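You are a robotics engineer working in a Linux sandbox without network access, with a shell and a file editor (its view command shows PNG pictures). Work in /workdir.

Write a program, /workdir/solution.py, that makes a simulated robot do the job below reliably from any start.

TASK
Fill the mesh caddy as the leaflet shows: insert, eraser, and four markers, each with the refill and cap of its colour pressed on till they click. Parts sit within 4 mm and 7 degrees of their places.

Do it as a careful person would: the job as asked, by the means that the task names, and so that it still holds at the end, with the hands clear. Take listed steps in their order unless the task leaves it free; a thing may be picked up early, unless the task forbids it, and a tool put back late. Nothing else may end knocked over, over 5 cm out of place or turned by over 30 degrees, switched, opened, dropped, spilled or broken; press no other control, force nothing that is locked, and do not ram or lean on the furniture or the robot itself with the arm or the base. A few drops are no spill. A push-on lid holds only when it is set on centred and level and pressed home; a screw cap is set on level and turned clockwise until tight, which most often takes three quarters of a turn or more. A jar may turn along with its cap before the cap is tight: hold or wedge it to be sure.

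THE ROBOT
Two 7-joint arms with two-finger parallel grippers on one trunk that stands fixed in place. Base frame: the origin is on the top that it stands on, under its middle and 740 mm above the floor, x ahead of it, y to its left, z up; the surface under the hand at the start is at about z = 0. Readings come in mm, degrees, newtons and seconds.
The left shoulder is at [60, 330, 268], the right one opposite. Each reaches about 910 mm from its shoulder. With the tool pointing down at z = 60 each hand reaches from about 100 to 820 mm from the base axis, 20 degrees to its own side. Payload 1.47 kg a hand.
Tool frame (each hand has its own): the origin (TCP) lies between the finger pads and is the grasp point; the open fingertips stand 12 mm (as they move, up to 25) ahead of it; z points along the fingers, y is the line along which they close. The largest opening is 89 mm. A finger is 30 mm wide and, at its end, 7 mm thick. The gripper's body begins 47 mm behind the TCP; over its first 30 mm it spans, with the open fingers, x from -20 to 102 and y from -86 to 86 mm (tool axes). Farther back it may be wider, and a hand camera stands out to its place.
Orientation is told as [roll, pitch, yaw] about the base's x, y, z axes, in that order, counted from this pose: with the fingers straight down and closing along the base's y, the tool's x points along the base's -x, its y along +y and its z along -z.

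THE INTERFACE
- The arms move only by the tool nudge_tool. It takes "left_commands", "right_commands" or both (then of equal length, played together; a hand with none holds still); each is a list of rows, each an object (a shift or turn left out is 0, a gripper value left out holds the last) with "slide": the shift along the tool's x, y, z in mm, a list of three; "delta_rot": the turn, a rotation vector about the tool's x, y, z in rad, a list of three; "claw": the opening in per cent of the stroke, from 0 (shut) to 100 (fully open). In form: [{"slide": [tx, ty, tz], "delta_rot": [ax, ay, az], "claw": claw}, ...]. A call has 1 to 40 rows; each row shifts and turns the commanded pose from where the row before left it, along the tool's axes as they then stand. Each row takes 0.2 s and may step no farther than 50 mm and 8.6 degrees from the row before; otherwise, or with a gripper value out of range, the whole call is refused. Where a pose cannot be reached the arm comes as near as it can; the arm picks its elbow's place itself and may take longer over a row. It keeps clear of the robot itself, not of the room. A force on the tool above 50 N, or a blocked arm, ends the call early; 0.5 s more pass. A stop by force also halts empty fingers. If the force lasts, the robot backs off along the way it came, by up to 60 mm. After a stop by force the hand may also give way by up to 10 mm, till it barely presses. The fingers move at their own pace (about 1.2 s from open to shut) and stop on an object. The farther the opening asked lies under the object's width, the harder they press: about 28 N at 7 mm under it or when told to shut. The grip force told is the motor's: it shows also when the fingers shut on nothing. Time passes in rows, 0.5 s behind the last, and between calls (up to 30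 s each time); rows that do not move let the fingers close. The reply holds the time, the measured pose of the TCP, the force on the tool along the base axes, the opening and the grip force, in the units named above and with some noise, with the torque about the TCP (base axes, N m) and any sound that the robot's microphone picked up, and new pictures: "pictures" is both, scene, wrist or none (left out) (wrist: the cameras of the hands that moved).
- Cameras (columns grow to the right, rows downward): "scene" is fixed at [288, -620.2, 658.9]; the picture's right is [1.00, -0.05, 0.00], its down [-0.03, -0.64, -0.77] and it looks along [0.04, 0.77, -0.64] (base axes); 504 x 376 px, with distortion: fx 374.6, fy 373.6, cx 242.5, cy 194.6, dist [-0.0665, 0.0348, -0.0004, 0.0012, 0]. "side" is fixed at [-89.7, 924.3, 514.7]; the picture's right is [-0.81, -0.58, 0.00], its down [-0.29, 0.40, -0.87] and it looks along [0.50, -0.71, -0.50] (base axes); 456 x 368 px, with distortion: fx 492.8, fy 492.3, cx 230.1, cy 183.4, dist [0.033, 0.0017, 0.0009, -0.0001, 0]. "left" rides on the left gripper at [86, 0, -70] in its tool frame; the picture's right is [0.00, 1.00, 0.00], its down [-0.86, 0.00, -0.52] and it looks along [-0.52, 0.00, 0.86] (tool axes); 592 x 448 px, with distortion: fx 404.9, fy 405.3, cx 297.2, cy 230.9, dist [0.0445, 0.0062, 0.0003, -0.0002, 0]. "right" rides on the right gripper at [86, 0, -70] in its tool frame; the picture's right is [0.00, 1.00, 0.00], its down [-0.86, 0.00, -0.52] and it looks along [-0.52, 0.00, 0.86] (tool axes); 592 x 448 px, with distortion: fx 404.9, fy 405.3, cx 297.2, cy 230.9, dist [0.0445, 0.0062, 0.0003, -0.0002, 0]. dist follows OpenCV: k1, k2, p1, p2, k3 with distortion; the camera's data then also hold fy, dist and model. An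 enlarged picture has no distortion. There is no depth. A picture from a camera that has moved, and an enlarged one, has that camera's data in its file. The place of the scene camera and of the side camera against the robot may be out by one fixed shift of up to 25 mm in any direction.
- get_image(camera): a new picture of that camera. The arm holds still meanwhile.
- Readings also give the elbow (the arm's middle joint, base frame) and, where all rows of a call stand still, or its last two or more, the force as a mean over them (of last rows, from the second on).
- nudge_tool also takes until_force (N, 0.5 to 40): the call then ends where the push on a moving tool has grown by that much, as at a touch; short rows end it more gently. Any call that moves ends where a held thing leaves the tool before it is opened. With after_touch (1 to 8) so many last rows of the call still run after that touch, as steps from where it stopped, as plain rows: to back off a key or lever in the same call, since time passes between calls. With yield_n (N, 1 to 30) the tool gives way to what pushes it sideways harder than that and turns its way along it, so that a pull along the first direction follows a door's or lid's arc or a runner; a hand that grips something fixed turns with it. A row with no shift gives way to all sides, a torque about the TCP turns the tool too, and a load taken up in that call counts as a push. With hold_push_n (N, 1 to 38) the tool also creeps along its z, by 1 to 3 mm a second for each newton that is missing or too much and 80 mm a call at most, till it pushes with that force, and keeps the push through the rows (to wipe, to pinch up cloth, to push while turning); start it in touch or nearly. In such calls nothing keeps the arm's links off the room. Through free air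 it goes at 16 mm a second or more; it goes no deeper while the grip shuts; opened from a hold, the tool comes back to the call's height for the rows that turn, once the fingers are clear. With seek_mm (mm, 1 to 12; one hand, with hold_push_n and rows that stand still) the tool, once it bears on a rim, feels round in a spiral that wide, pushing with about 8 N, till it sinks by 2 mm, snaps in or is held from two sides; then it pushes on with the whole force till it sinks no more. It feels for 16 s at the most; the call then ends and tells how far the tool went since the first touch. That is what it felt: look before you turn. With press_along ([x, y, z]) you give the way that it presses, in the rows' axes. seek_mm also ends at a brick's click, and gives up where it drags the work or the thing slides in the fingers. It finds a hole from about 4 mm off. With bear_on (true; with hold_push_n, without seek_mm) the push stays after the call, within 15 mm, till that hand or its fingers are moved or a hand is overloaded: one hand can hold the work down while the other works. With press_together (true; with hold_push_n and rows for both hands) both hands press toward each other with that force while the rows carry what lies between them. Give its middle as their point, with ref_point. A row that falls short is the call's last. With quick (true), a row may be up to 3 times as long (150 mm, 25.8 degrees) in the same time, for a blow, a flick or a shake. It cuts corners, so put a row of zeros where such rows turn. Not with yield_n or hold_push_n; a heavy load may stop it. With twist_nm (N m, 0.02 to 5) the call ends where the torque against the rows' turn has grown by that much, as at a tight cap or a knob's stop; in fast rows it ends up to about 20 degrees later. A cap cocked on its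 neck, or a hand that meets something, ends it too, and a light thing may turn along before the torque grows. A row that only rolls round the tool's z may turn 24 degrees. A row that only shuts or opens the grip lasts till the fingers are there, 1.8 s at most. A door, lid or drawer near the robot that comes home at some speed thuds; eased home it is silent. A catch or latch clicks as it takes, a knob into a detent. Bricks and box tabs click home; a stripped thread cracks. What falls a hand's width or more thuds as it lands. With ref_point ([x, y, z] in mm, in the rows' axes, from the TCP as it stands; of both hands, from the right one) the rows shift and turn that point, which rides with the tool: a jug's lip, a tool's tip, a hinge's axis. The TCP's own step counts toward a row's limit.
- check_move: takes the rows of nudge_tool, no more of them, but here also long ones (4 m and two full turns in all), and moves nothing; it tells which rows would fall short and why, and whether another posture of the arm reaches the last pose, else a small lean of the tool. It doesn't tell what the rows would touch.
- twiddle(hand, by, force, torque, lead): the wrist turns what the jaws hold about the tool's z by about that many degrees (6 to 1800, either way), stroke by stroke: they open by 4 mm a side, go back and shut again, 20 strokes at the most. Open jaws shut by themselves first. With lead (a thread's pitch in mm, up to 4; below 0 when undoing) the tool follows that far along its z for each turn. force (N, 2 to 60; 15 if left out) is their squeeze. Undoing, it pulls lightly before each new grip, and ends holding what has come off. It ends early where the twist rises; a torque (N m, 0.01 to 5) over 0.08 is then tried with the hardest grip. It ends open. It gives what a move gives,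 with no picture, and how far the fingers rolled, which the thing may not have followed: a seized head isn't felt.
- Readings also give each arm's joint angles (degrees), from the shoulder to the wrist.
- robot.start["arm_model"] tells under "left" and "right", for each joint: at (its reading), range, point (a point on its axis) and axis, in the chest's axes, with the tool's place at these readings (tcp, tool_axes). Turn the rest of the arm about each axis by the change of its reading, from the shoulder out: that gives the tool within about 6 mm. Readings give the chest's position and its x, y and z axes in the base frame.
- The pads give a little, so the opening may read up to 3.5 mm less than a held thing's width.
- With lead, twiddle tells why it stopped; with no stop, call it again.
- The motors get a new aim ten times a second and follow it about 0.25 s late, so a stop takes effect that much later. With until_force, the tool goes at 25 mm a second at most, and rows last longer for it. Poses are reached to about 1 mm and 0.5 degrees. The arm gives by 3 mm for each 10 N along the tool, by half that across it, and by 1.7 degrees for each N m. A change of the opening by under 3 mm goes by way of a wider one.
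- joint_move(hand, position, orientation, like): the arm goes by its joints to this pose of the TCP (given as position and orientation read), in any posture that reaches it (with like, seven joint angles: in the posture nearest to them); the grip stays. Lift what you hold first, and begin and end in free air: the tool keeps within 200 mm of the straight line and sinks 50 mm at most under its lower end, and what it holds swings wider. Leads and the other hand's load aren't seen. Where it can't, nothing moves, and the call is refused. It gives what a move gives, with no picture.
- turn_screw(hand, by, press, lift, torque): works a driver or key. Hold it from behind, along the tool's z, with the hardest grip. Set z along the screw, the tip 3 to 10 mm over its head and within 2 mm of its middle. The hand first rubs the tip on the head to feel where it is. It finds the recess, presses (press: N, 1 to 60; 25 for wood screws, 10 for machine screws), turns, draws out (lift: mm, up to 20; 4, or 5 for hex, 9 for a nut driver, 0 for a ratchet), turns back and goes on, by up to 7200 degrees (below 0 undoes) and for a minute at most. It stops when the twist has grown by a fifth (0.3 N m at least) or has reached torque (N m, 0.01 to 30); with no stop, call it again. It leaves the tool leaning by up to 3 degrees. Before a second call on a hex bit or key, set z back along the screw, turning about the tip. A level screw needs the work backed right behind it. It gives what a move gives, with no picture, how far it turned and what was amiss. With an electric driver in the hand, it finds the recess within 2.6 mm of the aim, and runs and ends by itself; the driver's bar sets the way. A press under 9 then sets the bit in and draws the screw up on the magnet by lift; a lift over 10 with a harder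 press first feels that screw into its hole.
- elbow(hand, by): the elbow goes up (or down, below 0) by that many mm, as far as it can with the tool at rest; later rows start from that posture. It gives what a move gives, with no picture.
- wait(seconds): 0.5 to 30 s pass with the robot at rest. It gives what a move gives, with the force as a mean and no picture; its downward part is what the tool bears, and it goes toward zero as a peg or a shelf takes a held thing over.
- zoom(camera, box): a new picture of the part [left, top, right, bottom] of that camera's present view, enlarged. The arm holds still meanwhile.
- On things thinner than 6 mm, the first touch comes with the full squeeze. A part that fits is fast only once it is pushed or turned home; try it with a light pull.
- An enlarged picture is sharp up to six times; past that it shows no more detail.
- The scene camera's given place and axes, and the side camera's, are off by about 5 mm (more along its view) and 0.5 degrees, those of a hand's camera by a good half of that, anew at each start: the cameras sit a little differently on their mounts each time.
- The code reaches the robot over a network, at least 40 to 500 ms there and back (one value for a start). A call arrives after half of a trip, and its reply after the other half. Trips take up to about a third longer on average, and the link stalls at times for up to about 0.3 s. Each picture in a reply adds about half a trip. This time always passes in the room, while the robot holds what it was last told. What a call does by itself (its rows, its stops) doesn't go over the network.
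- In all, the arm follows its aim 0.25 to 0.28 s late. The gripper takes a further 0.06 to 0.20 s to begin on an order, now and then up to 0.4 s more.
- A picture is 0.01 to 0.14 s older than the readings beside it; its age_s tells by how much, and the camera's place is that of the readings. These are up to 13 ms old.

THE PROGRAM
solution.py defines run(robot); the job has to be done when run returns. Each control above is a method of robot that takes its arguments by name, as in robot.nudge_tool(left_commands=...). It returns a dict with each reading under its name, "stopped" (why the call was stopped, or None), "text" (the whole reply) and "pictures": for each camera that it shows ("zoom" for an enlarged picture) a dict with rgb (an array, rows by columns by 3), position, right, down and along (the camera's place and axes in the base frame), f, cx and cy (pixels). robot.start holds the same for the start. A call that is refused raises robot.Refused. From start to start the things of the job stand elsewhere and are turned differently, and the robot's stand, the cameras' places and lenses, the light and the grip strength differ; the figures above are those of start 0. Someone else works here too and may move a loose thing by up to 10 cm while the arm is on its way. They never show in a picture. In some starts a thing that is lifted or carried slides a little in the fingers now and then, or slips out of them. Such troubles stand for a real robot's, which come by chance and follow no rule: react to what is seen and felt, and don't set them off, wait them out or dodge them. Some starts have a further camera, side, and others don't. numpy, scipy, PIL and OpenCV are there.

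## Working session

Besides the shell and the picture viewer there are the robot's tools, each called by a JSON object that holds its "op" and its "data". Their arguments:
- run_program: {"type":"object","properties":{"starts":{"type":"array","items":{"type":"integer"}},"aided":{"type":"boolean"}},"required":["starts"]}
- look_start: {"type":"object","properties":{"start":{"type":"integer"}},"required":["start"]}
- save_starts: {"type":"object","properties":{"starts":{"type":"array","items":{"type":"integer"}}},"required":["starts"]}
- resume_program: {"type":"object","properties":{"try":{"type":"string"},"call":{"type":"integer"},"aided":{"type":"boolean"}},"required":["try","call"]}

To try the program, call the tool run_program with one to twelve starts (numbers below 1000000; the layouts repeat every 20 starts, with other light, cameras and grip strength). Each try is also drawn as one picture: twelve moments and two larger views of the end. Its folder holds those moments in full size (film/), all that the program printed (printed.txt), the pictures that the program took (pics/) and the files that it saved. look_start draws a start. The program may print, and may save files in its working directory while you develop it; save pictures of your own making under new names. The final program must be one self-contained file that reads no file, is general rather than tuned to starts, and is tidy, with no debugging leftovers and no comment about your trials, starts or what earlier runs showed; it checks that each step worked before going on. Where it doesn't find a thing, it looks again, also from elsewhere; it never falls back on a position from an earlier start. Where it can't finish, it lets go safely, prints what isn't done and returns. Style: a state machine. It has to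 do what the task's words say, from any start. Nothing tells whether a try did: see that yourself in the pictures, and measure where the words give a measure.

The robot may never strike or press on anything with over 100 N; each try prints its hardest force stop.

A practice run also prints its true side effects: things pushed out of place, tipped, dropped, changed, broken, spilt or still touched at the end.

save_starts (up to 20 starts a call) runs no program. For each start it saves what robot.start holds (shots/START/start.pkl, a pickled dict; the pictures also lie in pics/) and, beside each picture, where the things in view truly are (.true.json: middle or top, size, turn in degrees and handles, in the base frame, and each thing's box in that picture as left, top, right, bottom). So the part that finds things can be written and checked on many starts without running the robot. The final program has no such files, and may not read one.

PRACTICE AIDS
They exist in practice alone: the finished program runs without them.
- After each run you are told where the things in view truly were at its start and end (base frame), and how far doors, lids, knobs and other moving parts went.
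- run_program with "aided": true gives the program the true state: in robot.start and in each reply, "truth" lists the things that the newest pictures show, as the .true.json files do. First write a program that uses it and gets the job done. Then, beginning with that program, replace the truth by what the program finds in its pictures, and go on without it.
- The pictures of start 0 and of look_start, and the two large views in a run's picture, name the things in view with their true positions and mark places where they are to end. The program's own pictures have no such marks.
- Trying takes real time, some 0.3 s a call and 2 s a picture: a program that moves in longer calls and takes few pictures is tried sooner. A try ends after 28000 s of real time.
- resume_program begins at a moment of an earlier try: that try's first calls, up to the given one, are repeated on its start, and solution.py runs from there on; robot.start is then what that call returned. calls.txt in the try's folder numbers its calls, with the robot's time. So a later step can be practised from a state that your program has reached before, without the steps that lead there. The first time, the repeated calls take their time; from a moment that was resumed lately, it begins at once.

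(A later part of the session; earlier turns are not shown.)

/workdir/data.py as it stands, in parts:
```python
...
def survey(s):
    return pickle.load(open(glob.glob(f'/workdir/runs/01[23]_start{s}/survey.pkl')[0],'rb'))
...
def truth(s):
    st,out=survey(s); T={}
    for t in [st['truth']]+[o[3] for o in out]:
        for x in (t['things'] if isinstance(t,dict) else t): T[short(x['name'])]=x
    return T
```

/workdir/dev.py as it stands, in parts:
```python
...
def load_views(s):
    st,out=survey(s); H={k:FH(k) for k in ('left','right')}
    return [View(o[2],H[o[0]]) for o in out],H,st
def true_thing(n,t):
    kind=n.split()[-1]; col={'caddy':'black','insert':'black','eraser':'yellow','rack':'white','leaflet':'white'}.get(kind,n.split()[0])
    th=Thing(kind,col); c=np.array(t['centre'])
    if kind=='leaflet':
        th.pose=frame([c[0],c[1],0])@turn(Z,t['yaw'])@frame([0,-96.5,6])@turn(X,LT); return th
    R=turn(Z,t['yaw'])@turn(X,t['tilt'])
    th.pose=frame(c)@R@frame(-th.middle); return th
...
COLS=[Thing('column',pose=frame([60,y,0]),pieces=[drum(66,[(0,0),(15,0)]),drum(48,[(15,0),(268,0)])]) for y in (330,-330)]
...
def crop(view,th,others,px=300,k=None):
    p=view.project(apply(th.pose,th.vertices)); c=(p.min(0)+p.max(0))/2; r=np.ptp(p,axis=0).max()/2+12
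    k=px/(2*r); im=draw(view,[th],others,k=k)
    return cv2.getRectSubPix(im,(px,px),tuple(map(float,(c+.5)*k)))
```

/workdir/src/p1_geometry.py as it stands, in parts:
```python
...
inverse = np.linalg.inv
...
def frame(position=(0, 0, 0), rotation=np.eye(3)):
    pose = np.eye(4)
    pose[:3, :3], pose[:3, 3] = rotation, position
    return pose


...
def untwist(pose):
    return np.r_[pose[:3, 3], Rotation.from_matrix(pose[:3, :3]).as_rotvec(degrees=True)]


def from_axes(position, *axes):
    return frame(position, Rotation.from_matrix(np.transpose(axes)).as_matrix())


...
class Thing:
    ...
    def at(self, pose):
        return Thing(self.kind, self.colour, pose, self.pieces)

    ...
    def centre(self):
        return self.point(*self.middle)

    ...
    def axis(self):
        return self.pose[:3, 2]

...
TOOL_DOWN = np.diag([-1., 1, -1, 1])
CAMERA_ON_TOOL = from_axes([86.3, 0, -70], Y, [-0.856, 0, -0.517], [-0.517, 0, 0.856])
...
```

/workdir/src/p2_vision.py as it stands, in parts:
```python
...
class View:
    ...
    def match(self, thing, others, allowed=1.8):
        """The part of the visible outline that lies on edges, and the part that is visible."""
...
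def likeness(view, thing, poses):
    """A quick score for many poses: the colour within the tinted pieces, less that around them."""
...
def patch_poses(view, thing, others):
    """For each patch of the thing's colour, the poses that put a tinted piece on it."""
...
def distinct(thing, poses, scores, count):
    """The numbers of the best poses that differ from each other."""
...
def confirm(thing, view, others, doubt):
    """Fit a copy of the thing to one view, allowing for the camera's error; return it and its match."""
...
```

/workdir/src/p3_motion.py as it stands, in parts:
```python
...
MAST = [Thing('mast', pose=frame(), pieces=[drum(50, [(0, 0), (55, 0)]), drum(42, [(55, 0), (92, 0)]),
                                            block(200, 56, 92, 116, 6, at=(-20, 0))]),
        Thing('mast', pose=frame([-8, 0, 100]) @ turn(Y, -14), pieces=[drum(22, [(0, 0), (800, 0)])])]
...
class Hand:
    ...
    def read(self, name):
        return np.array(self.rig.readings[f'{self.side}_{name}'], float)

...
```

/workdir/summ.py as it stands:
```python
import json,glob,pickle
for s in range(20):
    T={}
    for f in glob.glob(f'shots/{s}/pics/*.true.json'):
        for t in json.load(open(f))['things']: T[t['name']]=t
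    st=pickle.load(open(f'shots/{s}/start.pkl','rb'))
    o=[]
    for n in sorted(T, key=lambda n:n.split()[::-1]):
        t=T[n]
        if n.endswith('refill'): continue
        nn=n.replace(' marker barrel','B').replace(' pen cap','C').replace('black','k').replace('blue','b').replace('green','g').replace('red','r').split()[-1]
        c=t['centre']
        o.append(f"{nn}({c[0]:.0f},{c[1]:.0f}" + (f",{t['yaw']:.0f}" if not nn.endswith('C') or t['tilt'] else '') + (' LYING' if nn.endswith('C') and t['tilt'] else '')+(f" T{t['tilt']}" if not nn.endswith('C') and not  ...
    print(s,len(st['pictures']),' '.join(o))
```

```bash
cd /workdir && cat src/p3_motion.py; cat src/x_collect.py
```

```text
# ---------------------------------------------------------------------- arms

MAST = [Thing('mast', pose=frame(), pieces=[drum(50, [(0, 0), (55, 0)]), drum(42, [(55, 0), (92, 0)]),
                                            block(200, 56, 92, 116, 6, at=(-20, 0))]),
        Thing('mast', pose=frame([-8, 0, 100]) @ turn(Y, -14), pieces=[drum(22, [(0, 0), (800, 0)])])]
LINK_RADII = np.array([62, 58, 58, 62, 62] + [50, 46, 44, 44, 44, 44] + [52, 42, 42, 42.])
UPPER_ARM, FOREARM, WRIST = slice(0, 5), slice(5, 11), slice(11, 15)


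class Arm:
    """Kinematics of one arm, for many postures at once."""

    def __init__(self, model, chest):
        self.zero, self.limits = np.array(model['at']), np.array(model['range'])
        self.points = apply(chest, np.array(model['point']))
        self.axes = unit(np.array(model['axis']) @ chest[:3, :3].T)
        self.tool = chest @ from_axes(model['tcp'], *model['tool_axes'])
        self.shoulder = self.points[0]
        self.column = Thing('column', pose=frame(self.shoulder * [1, 1, 0]), pieces=[
            drum(66, [(0, 0), (15, 0)]), drum(48, [(15, 0), (self.shoulder[2], 0)])])

    def forward(self, postures):
        """The tool's poses, and a point on each joint's axis and its direction."""
        link = np.tile(np.eye(4), (len(postures), 1, 1))
        points, axes = [], []
        for point, axis, angle in zip(self.points, self.axes, np.radians(postures - self.zero).T):
            points.append(link[:, :3, :3] @ point + link[:, :3, 3])
            axes.append(link[:, :3, :3] @ axis)
            joint = np.tile(np.eye(4), (len(postures), 1, 1))
            joint[:, :3, :3] = Rotation.from_rotvec(np.outer(angle, axis)).as_matrix()
            joint[:, :3, 3] = point - joint[:, :3, :3] @ point
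            link = link @ joint
        return link @ self.tool, np.stack(points, 1), np.stack(axes, 1)

    def solve(self, poses, postures, rounds):
        """Postures that reach the poses with the third joint as given, and which of them do."""
        postures, free = postures.copy(), [0, 1, 3, 4, 5, 6]
        for _ in range(rounds):
            tools, points, axes = self.forward(postures)
            spin = poses[:, :3, :3] @ np.swapaxes(tools[:, :3, :3], 1, 2)
            error = np.c_[(poses - tools)[:, :3, 3] / 300, Rotation.from_matrix(spin).as_rotvec()]
            levers = np.cross(axes, tools[:, None, :3, 3] - points) / 300
            rates = np.concatenate([levers, axes], 2)[:, free]
            step = np.linalg.solve(rates @ np.swapaxes(rates, 1, 2) + 1e-3 * np.eye(6),
                                   rates @ error[..., None])[..., 0]
            step /= np.maximum(np.abs(step).max(1, keepdims=True) / 0.5, 1)
            postures[:, free] += np.degrees(step)
        postures[:, ::2] = (postures[:, ::2] + 180) % 360 - 180
        return postures, np.linalg.norm(error, axis=1) < 3e-3

    def seeds(self, poses):
        """For each pose some elbow-up postures to start the search from."""
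        styles = np.array([(0, -10, elbow, 120, *wrist, 0) for elbow in (0, -35, 35)
                           for wrist in ((0, 75), (140, -45))], float)
        poses = np.repeat(poses, len(styles), 0)
        postures = np.tile(styles, (len(poses) // len(styles), 1))
        wrist = poses[:, :3, 3] - 240 * poses[:, :3, 2] - self.shoulder
        bearing = np.degrees(np.arctan2(wrist[:, 1], wrist[:, 0]))
        postures[:, 0] = bearing * np.sign(self.axes[0, 2]) - postures[:, 2]
        tools, _, axes = self.forward(postures)
        sine = np.sum(np.cross(tools[:, :3, 1], poses[:, :3, 1]) * axes[:, 6], 1)
        postures[:, 6] = np.degrees(np.arctan2(sine, np.sum(tools[:, :3, 1] * poses[:, :3, 1], 1)))
        return postures, len(styles)

    def slack(self, postures):
        return np.minimum(postures - self.limits[:, 0], self.limits[:, 1] - postures).min(-1)

    def links(self, postures):
        """The tool's poses and the centres of the spheres that stand for the links."""
        tools, points, axes = self.forward(postures)
        shoulder, upper, elbow, wrist, flange = (points[:, i] for i in (0, 2, 3, 4, 6))
        bend = wrist + axes[:, 4] * np.sum((elbow - wrist) * axes[:, 4], 1, keepdims=True)
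        centres = [*np.linspace(shoulder, upper, 4), elbow, *np.linspace(bend, wrist, 7),
                   *np.linspace(flange - 105 * tools[:, :3, 2], flange - 15 * tools[:, :3, 2], 3)]
        return tools, np.stack(centres, 1)


def sphere_gap(centres, radii, others, other_radii):
    apart = np.linalg.norm(centres[..., :, None, :] - others[..., None, :, :], axis=-1)
    return (apart - radii[:, None] - other_radii).min((-1, -2))


Plan = namedtuple('Plan', 'cost index posture path')


class Rig:
    """The robot's latest readings, its two hands and what is known of the desk."""

    def __init__(self, robot):
        self.robot, self.readings, self.sounds = robot, robot.start, []
        self.things = []
        self.hands = [Hand(self, side) for side in ('left', 'right')]

    def call(self, control, **arguments):
        self.readings = getattr(self.robot, control)(**arguments)
        if self.readings.get('heard'):
            self.sounds.append(str(self.readings['heard']))
        return self.readings

    def obstacles(self, ignore=()):
        return [thing for thing in self.things if thing.pose is not None and thing not in ignore
                and not any(thing is hand.load for hand in self.hands)]


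class Hand:
    """One arm with its gripper and camera."""

    def __init__(self, rig, side):
        self.rig, self.side = rig, side
        start = rig.readings
        self.arm = Arm(start['arm_model'][side],
                       from_axes(start['chest position'], *start['chest axes']))
        self.trim = np.eye(4)       # from the read pose to the one that the camera reports
        self.mount = np.eye(4)      # from the reported pose of the camera to its true one
        self.calibrated = False
        self.aim = self.pose        # where the last order leads
        self.load, self.hold = None, None   # the thing in the fingers, its pose in the tool frame

    def read(self, name):
        return np.array(self.rig.readings[f'{self.side}_{name}'], float)

    @property
    def pose(self):
        rotation = Rotation.from_euler('xyz', self.read('orientation'), degrees=True)
        return frame(self.read('position'), rotation.as_matrix()) @ TOOL_DOWN @ self.trim

    @property
    def opening(self):
        return float(self.read('width'))

    @property
    def posture(self):
        return self.read('joint angles')

    @property
    def other(self):
        return next(hand for hand in self.rig.hands if hand is not self)

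    def spheres(self):
        """The gripper and its load as rows of (x, y, z, radius) in the tool frame."""
        spheres = gripper_spheres(self.opening)
        if self.load is None:
            return spheres
        load = self.load.spheres()
        return np.vstack([np.c_[apply(self.hold, load[:, :3]), load[:, 3]], spheres])

    # Planning

    def robot_gap(self, postures, spheres, with_other=True):
        """The least gap between the moving parts of this arm and the rest of the robot."""
        tools, links = self.arm.links(postures)
        hand, radii = apply(tools, spheres[:, :3]), spheres[:, 3]
        outer = np.concatenate([links[:, FOREARM.start:], hand], 1)
        outer_radii = np.r_[LINK_RADII[FOREARM.start:], radii]
        gaps = [clearance([self.arm.column, self.other.arm.column, *MAST], outer, outer_radii),
                sphere_gap(outer[:, 5:], outer_radii[5:], links[:, :3], LINK_RADII[:3] - 8),
                sphere_gap(hand, radii, links[:, FOREARM], LINK_RADII[FOREARM])]
        if with_other:
            tool, other_links = self.other.arm.links(self.other.posture[None])
            other_hand = self.other.spheres()[::-1][:12]
            gaps.append(sphere_gap(
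                np.concatenate([links, hand[:, ::4]], 1), np.r_[LINK_RADII, radii[::4]],
                np.concatenate([other_links, apply(tool, other_hand[:, :3])], 1),
                np.r_[LINK_RADII, other_hand[:, 3] + 30]) - 20)
        return np.min(gaps, 0)

    def plan(self, paths, costs, spheres, ignore=(), margin=1.0, most=40):
        """The cheapest of the paths (n, k, 4, 4) that the arm can follow without touching.

        Each path leads from a high pose down to the work.
        """
        paths, obstacles = np.asarray(paths), self.rig.obstacles(ignore)
        centres = apply(paths, spheres[:, :3])
        room = clearance(obstacles, centres, spheres[:, 3]).min(1)
        above_desk = (centres[..., 2] - spheres[:, 3]).min((1, 2)) > 0.5
        costs = costs + 60 / (np.maximum(room, 0) + 2)
        order = [i for i in np.argsort(costs) if room[i] >= margin and above_desk[i]]
        plans = []
        while order and len(plans) < 8:
            batch, order = np.array(order[:most]), order[most:]
            plans += self.postures_for(paths[batch], costs[batch], batch, spheres, obstacles)
        return sorted(plans, key=lambda plan: plan.cost)

    def postures_for(self, paths, costs, labels, spheres, obstacles):
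        postures, styles = self.arm.seeds(paths[:, -1])
        rows = np.repeat(np.arange(len(paths)), styles)
        worst = np.zeros(len(rows))
        for stage in np.unique(np.linspace(0, paths.shape[1] - 1, 3).astype(int))[::-1]:
            first = stage == paths.shape[1] - 1
            solved, good = self.arm.solve(paths[rows, stage], postures, 22 if first else 9)
            good &= (self.arm.slack(solved) > 5) & (first | (np.abs(solved - postures).max(1) < 50))
            rows, postures, worst = rows[good], solved[good], worst[good]
            if not len(rows):
                return []
            links = self.arm.links(postures)[1]
            room = np.minimum(clearance(obstacles, links, LINK_RADII),
                              (links[..., 2] - LINK_RADII).min(1))
            gap = self.robot_gap(postures, spheres, with_other=False)
            strain = (200 / np.maximum(room, 1) + 100 / (np.maximum(gap, 0) + 4)
                      + 60 / self.arm.slack(postures) + 0.06 * np.abs(postures[:, 2])
                      + 0.02 * np.abs(postures[:, 4]) + 60 / (np.abs(postures[:, 5]) + 5))
            good = (room > 8) & (gap > 2)
            rows, postures, worst = rows[good], postures[good], np.maximum(worst, strain)[good]
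            if not len(rows):
                return []
        total = costs[rows] + worst + 0.01 * np.abs(postures - self.posture).sum(1)
        best = [min(np.flatnonzero(rows == row), key=total.__getitem__) for row in np.unique(rows)]
        return [Plan(total[i], labels[rows[i]], postures[i], paths[rows[i]]) for i in best]

    def sweep_is_free(self, start, end):
        """Whether the joints can turn evenly from one posture to the other."""
        postures = np.linspace(start, end, int(np.abs(end - start).max() / 5) + 3)
        tools, links = self.arm.links(postures)
        spheres, obstacles = self.spheres(), self.rig.obstacles()
        track = tools[:, :3, 3]
        chord = unit(track[-1] - track[0])
        swing = np.linalg.norm(track - track[0] - np.outer((track - track[0]) @ chord, chord), axis=1)
        if swing.max() > 170 or track[:, 2].min() < min(track[0, 2], track[-1, 2]) - 35:
            return False
        room = np.minimum(clearance(obstacles, links, LINK_RADII),
                          clearance(obstacles, apply(tools, spheres[:, :3]), spheres[:, 3]))
        gap = self.robot_gap(postures, spheres)
        return (room.min() >= min(25, room[0] - 2, room[-1] - 2)
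                and gap.min() >= min(12, gap[0] - 2, gap[-1] - 2))

    def route(self, goal):
        """Postures that lead to the goal by free sweeps, or None."""
        start = self.posture
        if self.sweep_is_free(start, goal):
            return [goal]
        random = np.random.default_rng(0)
        for spread in np.linspace(5, 40, 120):
            stops = np.linspace(start, goal, random.integers(3, 5))
            stops[1:-1] += random.normal(0, spread, 7) * [1, 1, 0.3, 1, 0.5, 1, 0.5]
            if self.arm.slack(stops[1:-1]).min() > 5 and all(map(self.sweep_is_free, stops, stops[1:])):
                return list(stops[1:])
        return None

    # Moving

    def travel(self, plans):
        """Go to the high end of the first of the plans that the robot accepts; return that plan."""
        for plan in plans[:8]:
            route = self.route(plan.posture)
            if route is None:
                continue
            try:
                for posture in route:
                    last = posture is route[-1]
                    self.swing(plan.path[0] if last else self.arm.forward(posture[None])[0][0], posture)
            except self.rig.robot.Refused:
                continue
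            if len(plan.path) == 1 or self.can_slide(plan.path[-1]):
                return plan
        raise Trouble(f'the {self.side} arm finds no way to the work')

    def swing(self, pose, posture):
        orientation = Rotation.from_matrix((pose @ TOOL_DOWN)[:3, :3]).as_euler('xyz', degrees=True)
        reply = self.rig.call('joint_move', hand=self.side, position=pose[:3, 3].tolist(),
                              orientation=orientation.tolist(), like=posture.tolist())
        self.aim = self.pose if reply['stopped'] else pose
        if reply['stopped']:
            raise Trouble(f'the {self.side} arm was stopped on its way')

    def rows(self, target, step):
        """Rows that lead in a straight line from the last order to the target."""
        way = untwist(inverse(self.aim) @ target)
        count = int(np.ceil(max(np.linalg.norm(way[:3]) / step, np.linalg.norm(way[3:]) / 6, 1)))
        return [{'slide': (way[:3] @ turn(way[3:], i / count)[:3, :3] / count).tolist(),
                 'delta_rot': np.radians(way[3:] / count).tolist()} for i in range(count)]

    def nudge(self, rows, **options):
        return self.rig.call('nudge_tool', **{f'{self.side}_commands': rows}, **options)

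    def can_slide(self, target):
        reply = self.rig.robot.check_move(**{f'{self.side}_commands': self.rows(target, 20)[:40]})
        return 'would fall short' not in reply['text']

    def slide(self, target, step=25, guard=None):
        """Move straight to the target; False if a touch of `guard` newtons ended the move."""
        rows, options = self.rows(target, step), {'until_force': guard} if guard else {}
        for first in range(0, len(rows), 40):
            reply = self.nudge(rows[first:first + 40], **options)
            if 'out of reach' in reply['text'] or (reply['stopped'] and not guard):
                self.aim = self.pose
                raise Trouble(f'the {self.side} hand was held up')
            if reply['stopped']:
                way = unit(target[:3, 3] - self.aim[:3, 3])
                self.aim = frame(way * (way @ (self.pose - target)[:3, 3])) @ target
                return False
        self.aim = target
        return True

    def shift(self, offset, step=25, guard=None):
        return self.slide(frame(offset) @ self.aim, step, guard)

    def settle(self, point=(0, 0, 0), tolerance=0.5):
        """Take out the arm's error at a point of the tool frame.

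        The arm ignores tiny orders, so each correction goes by way of a short rise.
        """
        for _ in range(6):
            error = (self.aim - self.pose)[:3] @ np.r_[point, 1]
            if np.linalg.norm(error * [1, 1, 0.6]) < tolerance:
                return
            self.nudge([{'slide': (step @ self.aim[:3, :3]).tolist()}
                        for step in (0.7 * error + 2 * Z, -2 * Z)])

    def open_to(self, opening):
        self.nudge([{'claw': float(np.clip(100 * opening / FULL_OPENING, 0, 100))}])

    def rise(self, height):
        """Go straight up until nothing of the hand and its load is under that height."""
        spheres = self.spheres()
        lift = height - (apply(self.aim, spheres[:, :3])[:, 2] - spheres[:, 3]).min()
        if lift > 2:
            self.shift(lift * Z)

import pickle,time
def camera_poses(position,target,rolls):
    return [along(position,unit(np.array(target,float)-position),heading(r))@inverse(CAMERA_ON_TOOL) for r in rolls]
def run(robot):
    rig=Rig(robot); rig.things=[Thing('slab',pose=frame([700,0,0]),pieces=[block(300,1400,0,270)]),Thing('low',pose=frame([400,0,0]),pieces=[block(600,1400,0,140)])]
    out=[]
    for h in rig.hands: h.rise(290)
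    def go(h,poses,costs):
        t=time.process_time()
        pl=h.plan(np.array(poses)[:,None],np.array(costs,float),h.spheres())
        t1=time.process_time()
        try: p=h.travel(pl)
        except Trouble as e: print('TROUBLE',e,len(pl)); return False
        return True
    def park(h):
        s=np.sign(h.arm.shoulder[1]); ys=range(0,360,30)
        go(h,[frame([300,480*s,340])@turn(Z,y)@TOOL_DOWN for y in ys],[0 for y in ys])
    rolls=np.arange(0,360,15); rc=[8*abs(np.cos(np.radians(r))) for r in rolls]
    for h in rig.hands:
        park(h.other); s=np.sign(h.arm.shoulder[1])
        for cam,tg in (((330,440,440),(330,440,0)),((360,170,440),(380,170,0)),((270,100,430),(200,100,0)),((350,60,440),(520,60,0)),((230,170,400),(90,170,0)),((240,500,400),(130,470,0))):
            cam=np.array(cam)*[1,s,1.]; tg=np.array(tg)*[1,s,1.]
            if go(h,camera_poses(cam,tg,rolls),rc):
                r=robot.zoom(camera=h.side,box=[0,0,592,448]); out.append((h.side,h.opening,r['pictures']['zoom'],r.get('truth'),h.posture,h.other.posture))
    pickle.dump((robot.start,out),open('survey.pkl','wb'))
```

```bash
cd /workdir && cat dev.py data.py; cat /tmp/t2.py; cat probe_base.py; python3 summ.py | head -60
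```

```text
import sys,time,pickle; sys.path.insert(0,'/workdir')
from data import *
import cv2
for _f in ('p1_geometry','p2_vision','p3_motion'): exec(compile(open(f'/workdir/src/{_f}.py').read(),f'/workdir/src/{_f}.py','exec'))
class FH:
    def __init__(s,side): s.side=side; s.mount=np.eye(4); s.opening=88.8; s.calibrated=False
def load_views(s):
    st,out=survey(s); H={k:FH(k) for k in ('left','right')}
    return [View(o[2],H[o[0]]) for o in out],H,st
def true_thing(n,t):
    kind=n.split()[-1]; col={'caddy':'black','insert':'black','eraser':'yellow','rack':'white','leaflet':'white'}.get(kind,n.split()[0])
    th=Thing(kind,col); c=np.array(t['centre'])
    if kind=='leaflet':
        th.pose=frame([c[0],c[1],0])@turn(Z,t['yaw'])@frame([0,-96.5,6])@turn(X,LT); return th
    R=turn(Z,t['yaw'])@turn(X,t['tilt'])
    th.pose=frame(c)@R@frame(-th.middle); return th
def draw(view,things,others=(),k=2):
    im=cv2.resize(np.clip(view.rgb[...,::-1]*140,0,255).astype(np.uint8),None,fx=k,fy=k,interpolation=cv2.INTER_CUBIC)
    al=[t for t in list(things)+list(others) if t.pose is not None]
    for t in things:
        if t.pose is None: continue
        o=view.outline(t,[x for x in al if x is not t])
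        if len(o.points)==0: continue
        px=view.project(apply(t.pose,o.points)); e,f=view.edges(t,o,3)
        for p,q,ff in zip(px,e,f):
            ok=ff and np.linalg.norm(p-q)<1.5
            cv2.circle(im,tuple(((p+.5)*k*16-8).astype(int)),12,(0,255,0) if ok else (0,0,255),-1,cv2.LINE_AA,4)
    for pc in view.fingers.pieces:
        h=cv2.convexHull((view.project(apply(view.fingers.pose,pc.vertices))*k).astype(np.int32)); cv2.polylines(im,[h],True,(255,255,0),1)
    return im
COLS=[Thing('column',pose=frame([60,y,0]),pieces=[drum(66,[(0,0),(15,0)]),drum(48,[(15,0),(268,0)])]) for y in (330,-330)]
LT=60
def crop(view,th,others,px=300,k=None):
    p=view.project(apply(th.pose,th.vertices)); c=(p.min(0)+p.max(0))/2; r=np.ptp(p,axis=0).max()/2+12
    k=px/(2*r); im=draw(view,[th],others,k=k)
    return cv2.getRectSubPix(im,(px,px),tuple(map(float,(c+.5)*k)))
import pickle,glob,json,numpy as np
def survey(s):
    return pickle.load(open(glob.glob(f'/workdir/runs/01[23]_start{s}/survey.pkl')[0],'rb'))
NAMES={'mesh caddy':'caddy','pen insert':'insert','board eraser':'eraser','refill rack':'rack'}
def short(n): return NAMES.get(n,n.replace(' marker',' ').replace(' pen',' ').replace('  ',' '))
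def truth(s):
    st,out=survey(s); T={}
    for t in [st['truth']]+[o[3] for o in out]:
        for x in (t['things'] if isinstance(t,dict) else t): T[short(x['name'])]=x
    return T
exec(open('/workdir/dev.py').read())
import collections
Q=collections.defaultdict(list)
def err(th,tr):
    e=np.linalg.norm(th.centre-tr.centre)
    a=angle_between(th.axis,tr.axis) if th.kind in ROUND else angle_between(th.pose[:3,0],tr.pose[:3,0])
    if th.kind in('insert','eraser','rack'): a=min(a,180-a)
    return e,a
for s in map(int,sys.argv[1:]):
  V,H,st=load_views(s); T=truth(s); V=[V[i] for i in (0,1,2,6,7,8)]
  tr={n:true_thing(n,t) for n,t in T.items() if 'box' not in n}
  known=MAST+COLS; t0=time.time(); msg=[]
  order=[('leaflet','white'),('caddy','black'),('insert','black'),('eraser','yellow')]+[(k,c) for k in('cap','barrel') for c in COLOURS]+[('refill','red'),('rack','white')]+[('refill',c) for c in ('green','blue','black')]
  ths=[Thing(k,c) for k,c in order]
  for rnd in (0,1):
   for th in ths:
    if th.pose is not None: continue
    k=th.kind; t1=time.time(); rack=[t for t in known if t.kind=='rack']; refs=[r for r in known if r.kind=='refill']
    poses=leaflet_poses() if k=='leaflet' else rack_poses(refs[0]) if k=='rack' and refs else slot_poses(rack[0]) if k=='refill' and rack else ()
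    pose,q=find(th,V,known,poses)
    e=err(th.at(pose),tr[th.name]) if pose is not None and th.name in tr else (99,99)
    bad=e[0]>11 or e[1]>8
    Q[k].append((q,bad,time.time()-t1))
    if bad or q<0.7: msg.append(f'{th.name} q={q:.2f} e={e[0]:.0f},{e[1]:.0f}')
    if q>FOUND: th.pose=pose; known.append(th)
  print(s,round(time.time()-t0,1),'; '.join(msg))
for k,v in Q.items():
    v=np.array(v,float); g=v[v[:,1]==0,0]; print(k,'good q',np.percentile(g,[0,10,50]).round(2) if len(g) else '','bad',v[v[:,1]==1,0].round(2),'t',v[:,2].mean().round(2))
def tip(w): return 25.3-55+np.sqrt(55**2-(w/2-8.5)**2)
Z=np.array([0,0,1.])
class P(C):
    def show(b,t,h):
        l=b.last; print(t,l['clock'],l[h+'_position'],l[h+'_orientation'],'F',l[h+'_ft_force'],'w',l[h+'_width'],l[h+'_grasp_force'],'|',(l['stopped'] or '')[:60],'|',[ (k,v) for k,v in l.items() if not k.startswith(('left_','right_','chest','clock','text','pictures','stopped','truth')) and 'joints allow' not in k])
    def nd(b,h,rows,t,**k):
        b.last=b.r.nudge_tool(**{h+'_commands':rows},**k)
        if t: b.show(t,h)
    def g(b,h,p,t,R=None,step=30,claw=None,**k):
        b.nd(h,b.rows(h,p,b.pose(h)[1] if R is None else R,step=step,claw=claw),t and t+str(np.round(p,1)),**k)
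    def fine(b,h,p,t,R):
        b.g(h,p,'',R,step=15)
        for i in range(6):
            e=p-b.pose(h)[0]
            if np.abs(e[:2]).max()<.35 and abs(e[2])<.6: break
            b.nd(h,[{'slide':(R.T@(e*.8+2*Z)).tolist()},{'slide':(R.T@(-2*Z)).tolist()}],'')
        b.show(f'{t} fine{i} {np.round(p,1)}',h)
    def claw(b,h,w): b.nd(h,[{'claw':w/.888}],f'claw{w}')
    def rel(b,h,d,n,t,**k):
        b.nd(h,[{'slide':(b.pose(h)[1].T@np.array(d,float)/n).tolist()}]*n,t,**k)
a=np.radians(39.7); K=np.array([378.3,79,0]); X=np.array([np.cos(a),np.sin(a),0]); Y=np.array([-np.sin(a),np.cos(a),0]); c=K+33.3*Y
0 4 kB(359,315,102) bB(294,234,67) gB(266,378,87) rB(304,459,106) caddy(378,79,40) kC(222,140) bC(388,-273) gC(126,34) rC(237,68) eraser(378,556,22) insert(274,-200,177) leaflet(614,150,-87)
1 4 kB(265,211,101) bB(208,139,89) gB(398,188,88) rB(324,338,113) box(585,-440,-95) caddy(361,-16,44) kC(193,-274) bC(171,13) gC(389,-444) rC(77,-197) eraser(171,399,-180) insert(375,-240,77)
2 4 kB(285,154,89) bB(280,94,110) gB(297,244,102) rB(336,327,112) caddy(327,-63,105) kC(172,-325,74 LYING) bC(201,-261) gC(135,-88) rC(426,-455) eraser(452,212,138) insert(429,-271,-86) rack(339,-258,-84)
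3 4 kB(352,218,83) bB(268,95,113) gB(222,212,68) rB(320,345,81) caddy(351,-39,89) kC(171,-387) bC(220,-280) gC(248,-106) rC(183,4) eraser(468,170,68) insert(492,-247,-91) rack(350,-279,-95)
4 4 kB(346,202,90) bB(357,148,90) gB(351,268,72) rB(417,377,68) caddy(270,8,82) kC(109,-133) bC(322,-441) gC(280,-323) rC(274,-280) eraser(486,26,127) insert(467,-136,89) rack(350,-208,-93)
5 4 kB(445,258,102) bB(278,271,96) gB(237,351,110) rB(289,448,105) caddy(430,103,-69) kC(127,-212) bC(164,-113) gC(439,-94) rC(485,-167) eraser(511,359,32) insert(235,140,-153) rack(345,-151,-94)
6 4 kB(265,220,101) bB(216,116,75) gB(325,288,75) rB(287,361,113) caddy(382,-21,-78) kC(167,-296) bC(285,-273) gC(440,-141) rC(178,-224) eraser(511,240,61) insert(447,-259,-86) rack(350,-245,-90)
7 4 kB(218,220,97) bB(367,193,90) gB(417,286,92) rB(318,345,108) caddy(278,17,61) kC(466,-77) bC(128,-241) gC(263,-312) rC(404,12) eraser(576,242,-101) insert(296,-175,167) rack(427,-233,-98)
8 4 kB(392,114,81) bB(214,-25,115) gB(238,144,107) rB(297,225,85) caddy(399,-167,170) kC(367,-20) bC(438,51) gC(479,-320) rC(322,-410) eraser(479,223,-152) insert(226,-508,130) rack(405,-392,-85)
9 4 kB(379,215,100) bB(327,154,80) gB(206,227,82) rB(197,314,115) caddy(198,-78,5) kC(336,-31) bC(243,73) gC(241,-310) rC(416,59) eraser(461,317,-176) insert(453,-219,-113) leaflet(628,32,-93)
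10 4 kB(307,213,73) bB(189,20,100) gB(335,274,93) rB(251,339,72) box(635,420,-83) caddy(381,-21,108) kC(210,-371) bC(252,159) gC(223,-121) rC(142,-72) eraser(443,256,108) insert(454,-236,91)
11 4 kB(275,106,84) bB(433,68,77) gB(389,168,106) rB(257,242,103) caddy(352,-66,166) kC(235,-392) bC(420,-498) rC(112,-420) eraser(134,68,-145) insert(439,-272,59) leaflet(640,-65,-95) rack(326,-283,-91)
12 4 kB(332,208,98) bB(371,159,88) gB(451,288,90) rB(239,339,112) caddy(355,30,-152) kC(443,-126) bC(161,144) gC(190,-265) rC(394,-124) eraser(370,426,-6) insert(75,-155,-91) leaflet(614,-11,-90)
13 4 kB(174,153,87) bB(273,63,90) gB(178,233,106) rB(394,138,58) caddy(248,-62,144) kC(342,-473) bC(437,-111) gC(430,-188) rC(85,17) eraser(413,256,135) insert(383,-311,104) leaflet(586,-78,-95)
14 4 kB(400,180,99) bB(270,250,73) gB(300,321,107) rB(235,404,87) caddy(363,37,106) kC(230,-373) bC(256,-306) gC(75,-167) rC(271,173) eraser(424,380,-123) insert(371,-191,9) rack(218,-68,-87)
15 4 kB(461,255,135) bB(346,171,112) gB(225,167,94) rB(332,336,72) caddy(325,-1,147) kC(545,-305) bC(477,-213) gC(154,-237) rC(99,-87) eraser(288,428,153) insert(407,-220,77) rack(290,-250,-97)
16 4 kB(308,61,106) bB(348,-27,84) gB(165,16,94) rB(330,195,84) caddy(151,-139,-147) kC(66,-442) bC(174,-362) gC(446,-542) rC(330,-98) eraser(383,-189,143) insert(387,-363,-73) leaflet(584,-187,-93)
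17 4 kB(437,222,133) bB(312,157,90) gB(314,231,83) rB(311,366,62) caddy(378,35,-86) kC(478,-69) bC(261,-26) gC(372,-93) rC(202,-179) eraser(203,166,-111) insert(233,-284,-37) leaflet(644,55,-89)
18 4 kB(305,218,104) bB(425,165,66) gB(260,278,89) rB(291,333,103) caddy(390,5,-92) kC(213,-370) bC(217,29) gC(418,-122) rC(267,20) eraser(449,336,-93) insert(464,-257,-97) leaflet(636,-46,-89)
19 4 kB(367,252,97) bB(268,185,93) gB(283,324,86) rB(337,419,78) caddy(340,25,33) kC(178,-31) bC(267,-261) gC(259,-132) rC(79,-188) eraser(479,427,-107) insert(470,-328,-57) rack(346,-240,-99)
```

View /workdir/start0/pics/000_scene.png

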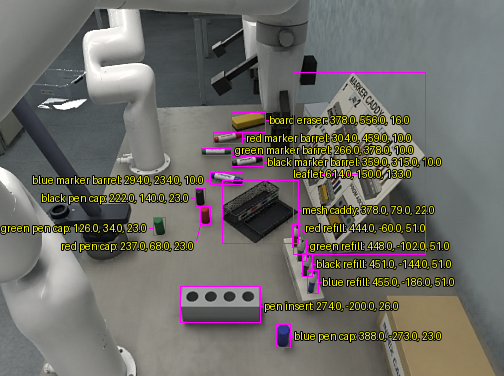

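```bash
cd /workdir && cat > /tmp/t3.py <<'E'
exec(open('/workdir/dev.py').read())
ims=[]
for s in (4,5):
  V,H,st=load_views(s); T=truth(s)
  tr={n:true_thing(n,t) for n,t in T.items() if 'box' not in n}
  th=tr['black cap']; oth=[t for n,t in tr.items() if t is not th]+MAST+COLS
  for i,v in enumerate(V):
    m=v.match(th,oth,6)
    if m.share>0:
      tri,mm=confirm(th,v,oth,8)
      print(s,i,np.round(m,2),np.round(mm,2))
      ims.append(crop(v,tri,oth,200))
while len(ims)%5: ims.append(ims[0]*0)
cv2.imwrite('v/a.png',np.vstack([np.hstack(ims[i:i+5]) for i in range(0,len(ims),5)]))
E
python3 /tmp/t3.py
```

```text
4 2 [0.96 0.32] [1.   0.38]
4 8 [0.92 1.  ] [0.98 1.  ]
4 10 [0.94 1.  ] [1. 1.]
5 2 [0.84 0.3 ] [0 0]
5 8 [0.95 1.  ] [1. 1.]
5 10 [0.98 1.  ] [1. 1.]
5 11 [1. 1.] [1. 1.]
```

View /workdir/v/a.png

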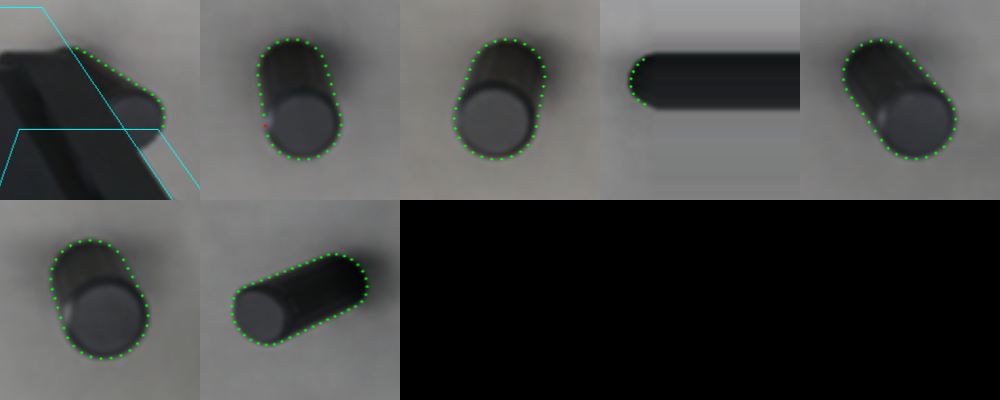

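```bash
cd /workdir && cat > /tmp/t3.py <<'E'
exec(open('/workdir/dev.py').read())
for s in (4,5):
  V,H,st=load_views(s); T=truth(s); V=[V[i] for i in (0,1,2,6,7,8)]
  tr={n:true_thing(n,t) for n,t in T.items() if 'box' not in n}
  th=tr['black cap']; oth=[tr[n] for n in ('leaflet','caddy','insert','eraser') if n in tr]+MAST+COLS
  leads=[]
  for k,view in enumerate(V):
    for poses in patch_poses(view,th,oth):
        sc=likeness(view,th,poses)
        leads+=[(sc[i],k,poses[i],sc[0]) for i in distinct(th,poses,sc,4)]
  leads.sort(key=lambda l:-l[0])
  print(s,th.centre.round(),len(leads))
  for l in leads[:26]:
    t=th.at(l[2]); tri,m=confirm(t,V[l[1]],oth,8)
    print('  ',round(l[0],2),l[1],t.centre.round(),t.axis.round(2),np.round(m,2),round(l[3],2))
E
python3 /tmp/t3.py
```

```text
4 [ 109. -133.   23.] 220
   0.43 5 [ 106. -139.   11.] [-1.    0.07  0.  ] [0.57 1.  ] 0.34
   0.41 5 [ 106. -139.   11.] [1. 0. 0.] [0.56 1.  ] 0.34
   0.38 5 [ 106. -139.   11.] [-0.94 -0.34  0.  ] [0.61 1.  ] 0.34
   0.37 5 [ 106. -139.   11.] [0.91 0.41 0.  ] [0.57 1.  ] 0.34
   0.33 2 [378. 191.  22.] [0. 0. 1.] [0.35 1.  ] 0.33
   0.32 1 [383. 196.  22.] [0. 0. 1.] [0.75 1.  ] 0.32
   0.32 0 [178. 598.  11.] [-1.   -0.07  0.  ] [0.72 0.45] 0.17
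   0.32 2 [ 43. 263.  11.] [ 0.99 -0.14  0.  ] [0.63 0.38] 0.17
   0.31 2 [ 43. 263.  11.] [-1.   -0.07  0.  ] [0.67 0.45] 0.17
   0.31 1 [232. 325.  11.] [-1.   -0.07  0.  ] [0.62 0.44] 0.17
   0.3 5 [273. -56.  11.] [-0.1  -0.99  0.  ] [0 0] 0.18
   0.3 0 [178. 598.  11.] [1. 0. 0.] [0.57 0.4 ] 0.17
   0.29 3 [ 472. -220.   11.] [-1.    0.07  0.  ] [0.58 0.63] 0.18
   0.29 1 [232. 325.  11.] [1. 0. 0.] [0.6  0.35] 0.17
   0.28 5 [ 52. -23.  11.] [0.85 0.53 0.  ] [0.31 0.76] 0.18
   0.28 2 [60. -4. 11.] [0.67 0.74 0.  ] [0.3  0.69] 0.21
   0.27 3 [ 472. -220.   11.] [ 0.99 -0.14  0.  ] [0.36 0.58] 0.18
   0.27 2 [316. -39.  11.] [-0.1  -0.99  0.  ] [1.   0.37] 0.24
   0.27 4 [ 287. -314.   22.] [0. 0. 1.] [0.58 0.74] 0.27
   0.26 2 [316. -39.  11.] [0.31 0.95 0.  ] [0.94 0.38] 0.24
   0.26 5 [ 52. -23.  11.] [0.99 0.14 0.  ] [0.3  0.76] 0.18
   0.25 2 [ 106. -152.   11.] [0.56 0.83 0.  ] [0.59 0.45] 0.22
   0.25 5 [ 52. -23.  11.] [-0.88 -0.47  0.  ] [0.26 0.73] 0.18
   0.25 2 [306. 191.  22.] [0. 0. 1.] [0.24 1.  ] 0.25
   0.25 3 [ 288. -337.   22.] [0. 0. 1.] [0.45 1.  ] 0.25
   0.25 2 [60. -4. 11.] [0.31 0.95 0.  ] [0.31 1.  ] 0.21
5 [ 127. -212.   23.] 176
   0.41 5 [ 123. -219.   11.] [0.77 0.64 0.  ] [0.63 1.  ] 0.34
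   0.4 5 [ 123. -219.   11.] [-0.81 -0.59  0.  ] [0.62 1.  ] 0.34
   0.36 5 [ 123. -219.   11.] [0.96 0.28 0.  ] [0.56 1.  ] 0.34
   0.35 5 [ 123. -219.   11.] [-0.5  -0.87  0.  ] [0.6 1. ] 0.34
   0.31 2 [258. 120.  11.] [0.91 0.41 0.  ] [0.35 0.52] 0.25
   0.3 0 [307. 180.  11.] [ 0.03 -1.    0.  ] [0.38 0.67] 0.27
   0.3 2 [61. -4. 11.] [0.56 0.83 0.  ] [0.2  0.81] 0.21
   0.28 1 [301. 436.  11.] [0.96 0.28 0.  ] [0.09 1.  ] 0.03
   0.27 0 [308. 187.  22.] [0. 0. 1.] [0.42 0.61] 0.27
   0.27 1 [307. 176.  11.] [ 0.56 -0.83  0.  ] [0.6  0.56] 0.27
   0.27 1 [307. 176.  11.] [-0.5   0.87  0.  ] [0.58 0.56] 0.27
   0.27 1 [308. 176.  22.] [0. 0. 1.] [0.6  0.67] 0.27
   0.27 2 [258. 120.  11.] [-0.88 -0.47  0.  ] [0.36 0.5 ] 0.25
   0.27 0 [307. 180.  11.] [-0.37  0.93  0.  ] [0.48 0.67] 0.27
   0.27 5 [ 51. -24.  11.] [0.91 0.41 0.  ] [0.23 0.71] 0.18
   0.26 1 [405. 245.  22.] [0. 0. 1.] [0.38 1.  ] 0.26
   0.26 2 [238. 335.  11.] [0.96 0.28 0.  ] [0.35 1.  ] 0.08
   0.26 2 [61. -4. 11.] [0.85 0.53 0.  ] [0.37 0.67] 0.21
   0.26 2 [61. -4. 11.] [0.17 0.98 0.  ] [0.3 1. ] 0.21
   0.25 0 [307. 180.  11.] [ 0.44 -0.9   0.  ] [0.45 0.65] 0.27
   0.25 3 [ 353. -214.   11.] [ 0.77 -0.64  0.  ] [0.12 1.  ] -0.18
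   0.25 1 [301. 436.  11.] [-0.94 -0.34  0.  ] [0.15 0.89] 0.03
   0.25 2 [258. 120.  22.] [0. 0. 1.] [0.4  0.58] 0.25
   0.25 5 [ 51. -24.  11.] [1. 0. 0.] [0.23 0.71] 0.18
   0.24 3 [ 353. -214.   11.] [-0.72  0.69  0.  ] [0.14 1.  ] -0.18
   0.24 2 [61. -4. 11.] [-0.62 -0.79  0.  ] [0.38 0.69] 0.21
```

```bash
cd /workdir && cat > /tmp/t3.py <<'E'
exec(open('/workdir/dev.py').read())
for s in range(0,20,3):
  st,out=survey(s)
  for side in('left','right'):
    p=st['pictures'][side]
    rep=from_axes(*(p[k] for k in('position','right','down','along')))
    T=frame(st[side+'_position'],Rotation.from_euler('xyz',st[side+'_orientation'],degrees=True).as_matrix())@TOOL_DOWN
    print(s,side,untwist(inverse(T)@rep@inverse(CAMERA_ON_TOOL)).round(2),p['rgb'].shape,p['f'])
print([k for k in st]); print(st['truth'][:2] if isinstance(st['truth'],list) else st['truth'])
E
python3 /tmp/t3.py; cat runs/011_start0/printed.txt | cut -c1-220 | tail -40
```

```text
0 left [-0.62 -0.29  0.12  0.1  -0.08 -0.04] (448, 592, 3) 404.9
0 right [ 0.74  0.38 -0.07  0.04 -0.05 -0.09] (448, 592, 3) 404.9
3 left [-0.72 -0.08  0.05  0.02 -0.1   0.03] (448, 592, 3) 404.9
3 right [ 0.44 -0.06 -0.09  0.01 -0.13  0.14] (448, 592, 3) 404.9
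6 left [ 0.28 -0.35  0.2  -0.07  0.07  0.02] (448, 592, 3) 404.9
6 right [-0.43  0.16 -0.12 -0.06  0.05  0.01] (448, 592, 3) 404.9
9 left [ 0.16 -0.83  0.07  0.03  0.05 -0.  ] (448, 592, 3) 404.9
9 right [-0.14  0.48 -0.03  0.01  0.05  0.  ] (448, 592, 3) 404.9
12 left [-0.09  0.27  0.01  0.03  0.   -0.01] (448, 592, 3) 404.9
12 right [ 0.19 -0.48  0.09  0.03 -0.01  0.03] (448, 592, 3) 404.9
15 left [-0.44  0.57  0.15 -0.07 -0.04  0.01] (448, 592, 3) 404.9
15 right [ 0.04 -0.51 -0.17 -0.05 -0.05 -0.02] (448, 592, 3) 404.9
18 left [ 0.51 -0.62  0.31  0.01  0.    0.08] (448, 592, 3) 404.9
18 right [-0.28  0.22  0.12 -0.01  0.01  0.06] (448, 592, 3) 404.9
['stopped', 'text', 'clock', 'left_position', 'left_orientation', 'left_ft_force', 'left_wrist_torque', 'left_width', 'left_grasp_force', 'left_joint angles', 'left_elbow', 'right_position', 'right_orientation', 'right_ft_force', 'right_wrist_torque', 'right_width', 'right_grasp_force', 'right_joint angles', 'right_elbow', 'chest position', 'chest axes', 'truth', 'pictures', 'arm_model']
[{'name': 'mesh caddy', 'centre': [390.0, 5.0, 22.0], 'size': [160.0, 123.0, 44.0], 'yaw': -92.0, 'tilt': 0, 'foot_top_z': [0.0, 44.0]}, {'name': 'pen insert', 'centre': [464.0, -257.0, 26.0], 'size': [150.0, 46.0, 52.0], 'yaw': -97.0, 'tilt': 0, 'foot_top_z': [0.0, 52.0]}]
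right 9 9.2 [ -32.  -38.    0.  132.   -0.   86. -122.] 2.0 cpu 0.02 0.01 3.4
left 18 13.2 [-43. -69.   0. 156.  22.  71. -46.] 0.0 cpu 0.02 0.01 6.9
left 18 12.1 [ 46. -56.   0. 152. -27.  62.  55.] 2.0 cpu 0.03 0.01 10.3
left 18 9.5 [ 73. -48.   0. 142. -21.  80.  76.] 4.0 cpu 0.02 0.0 12.2
left 18 10.9 [ 63. -36.   0. 147. -58.  56.  92.] 3.0 cpu 0.02 0.0 14.4
left 10 9.8 [-32. -38.   0. 132.  -0.  86.  88.] 0.0 cpu 0.02 0.0 17.6
right 18 11.2 [-43. -69.   0. 156.  22.  71. -46.] 0.0 cpu 0.02 0.01 20.1
right 18 12.0 [ 46. -56.   0. 152. -27.  62.  55.] 2.0 cpu 0.03 0.01 23.5
right 18 9.5 [ 73. -48.   0. 142. -21.  80.  76.] 4.0 cpu 0.02 0.0 25.4
right 18 10.9 [ 63. -36.   0. 147. -58.  56.  92.] 3.0 cpu 0.02 0.0 27.6
```

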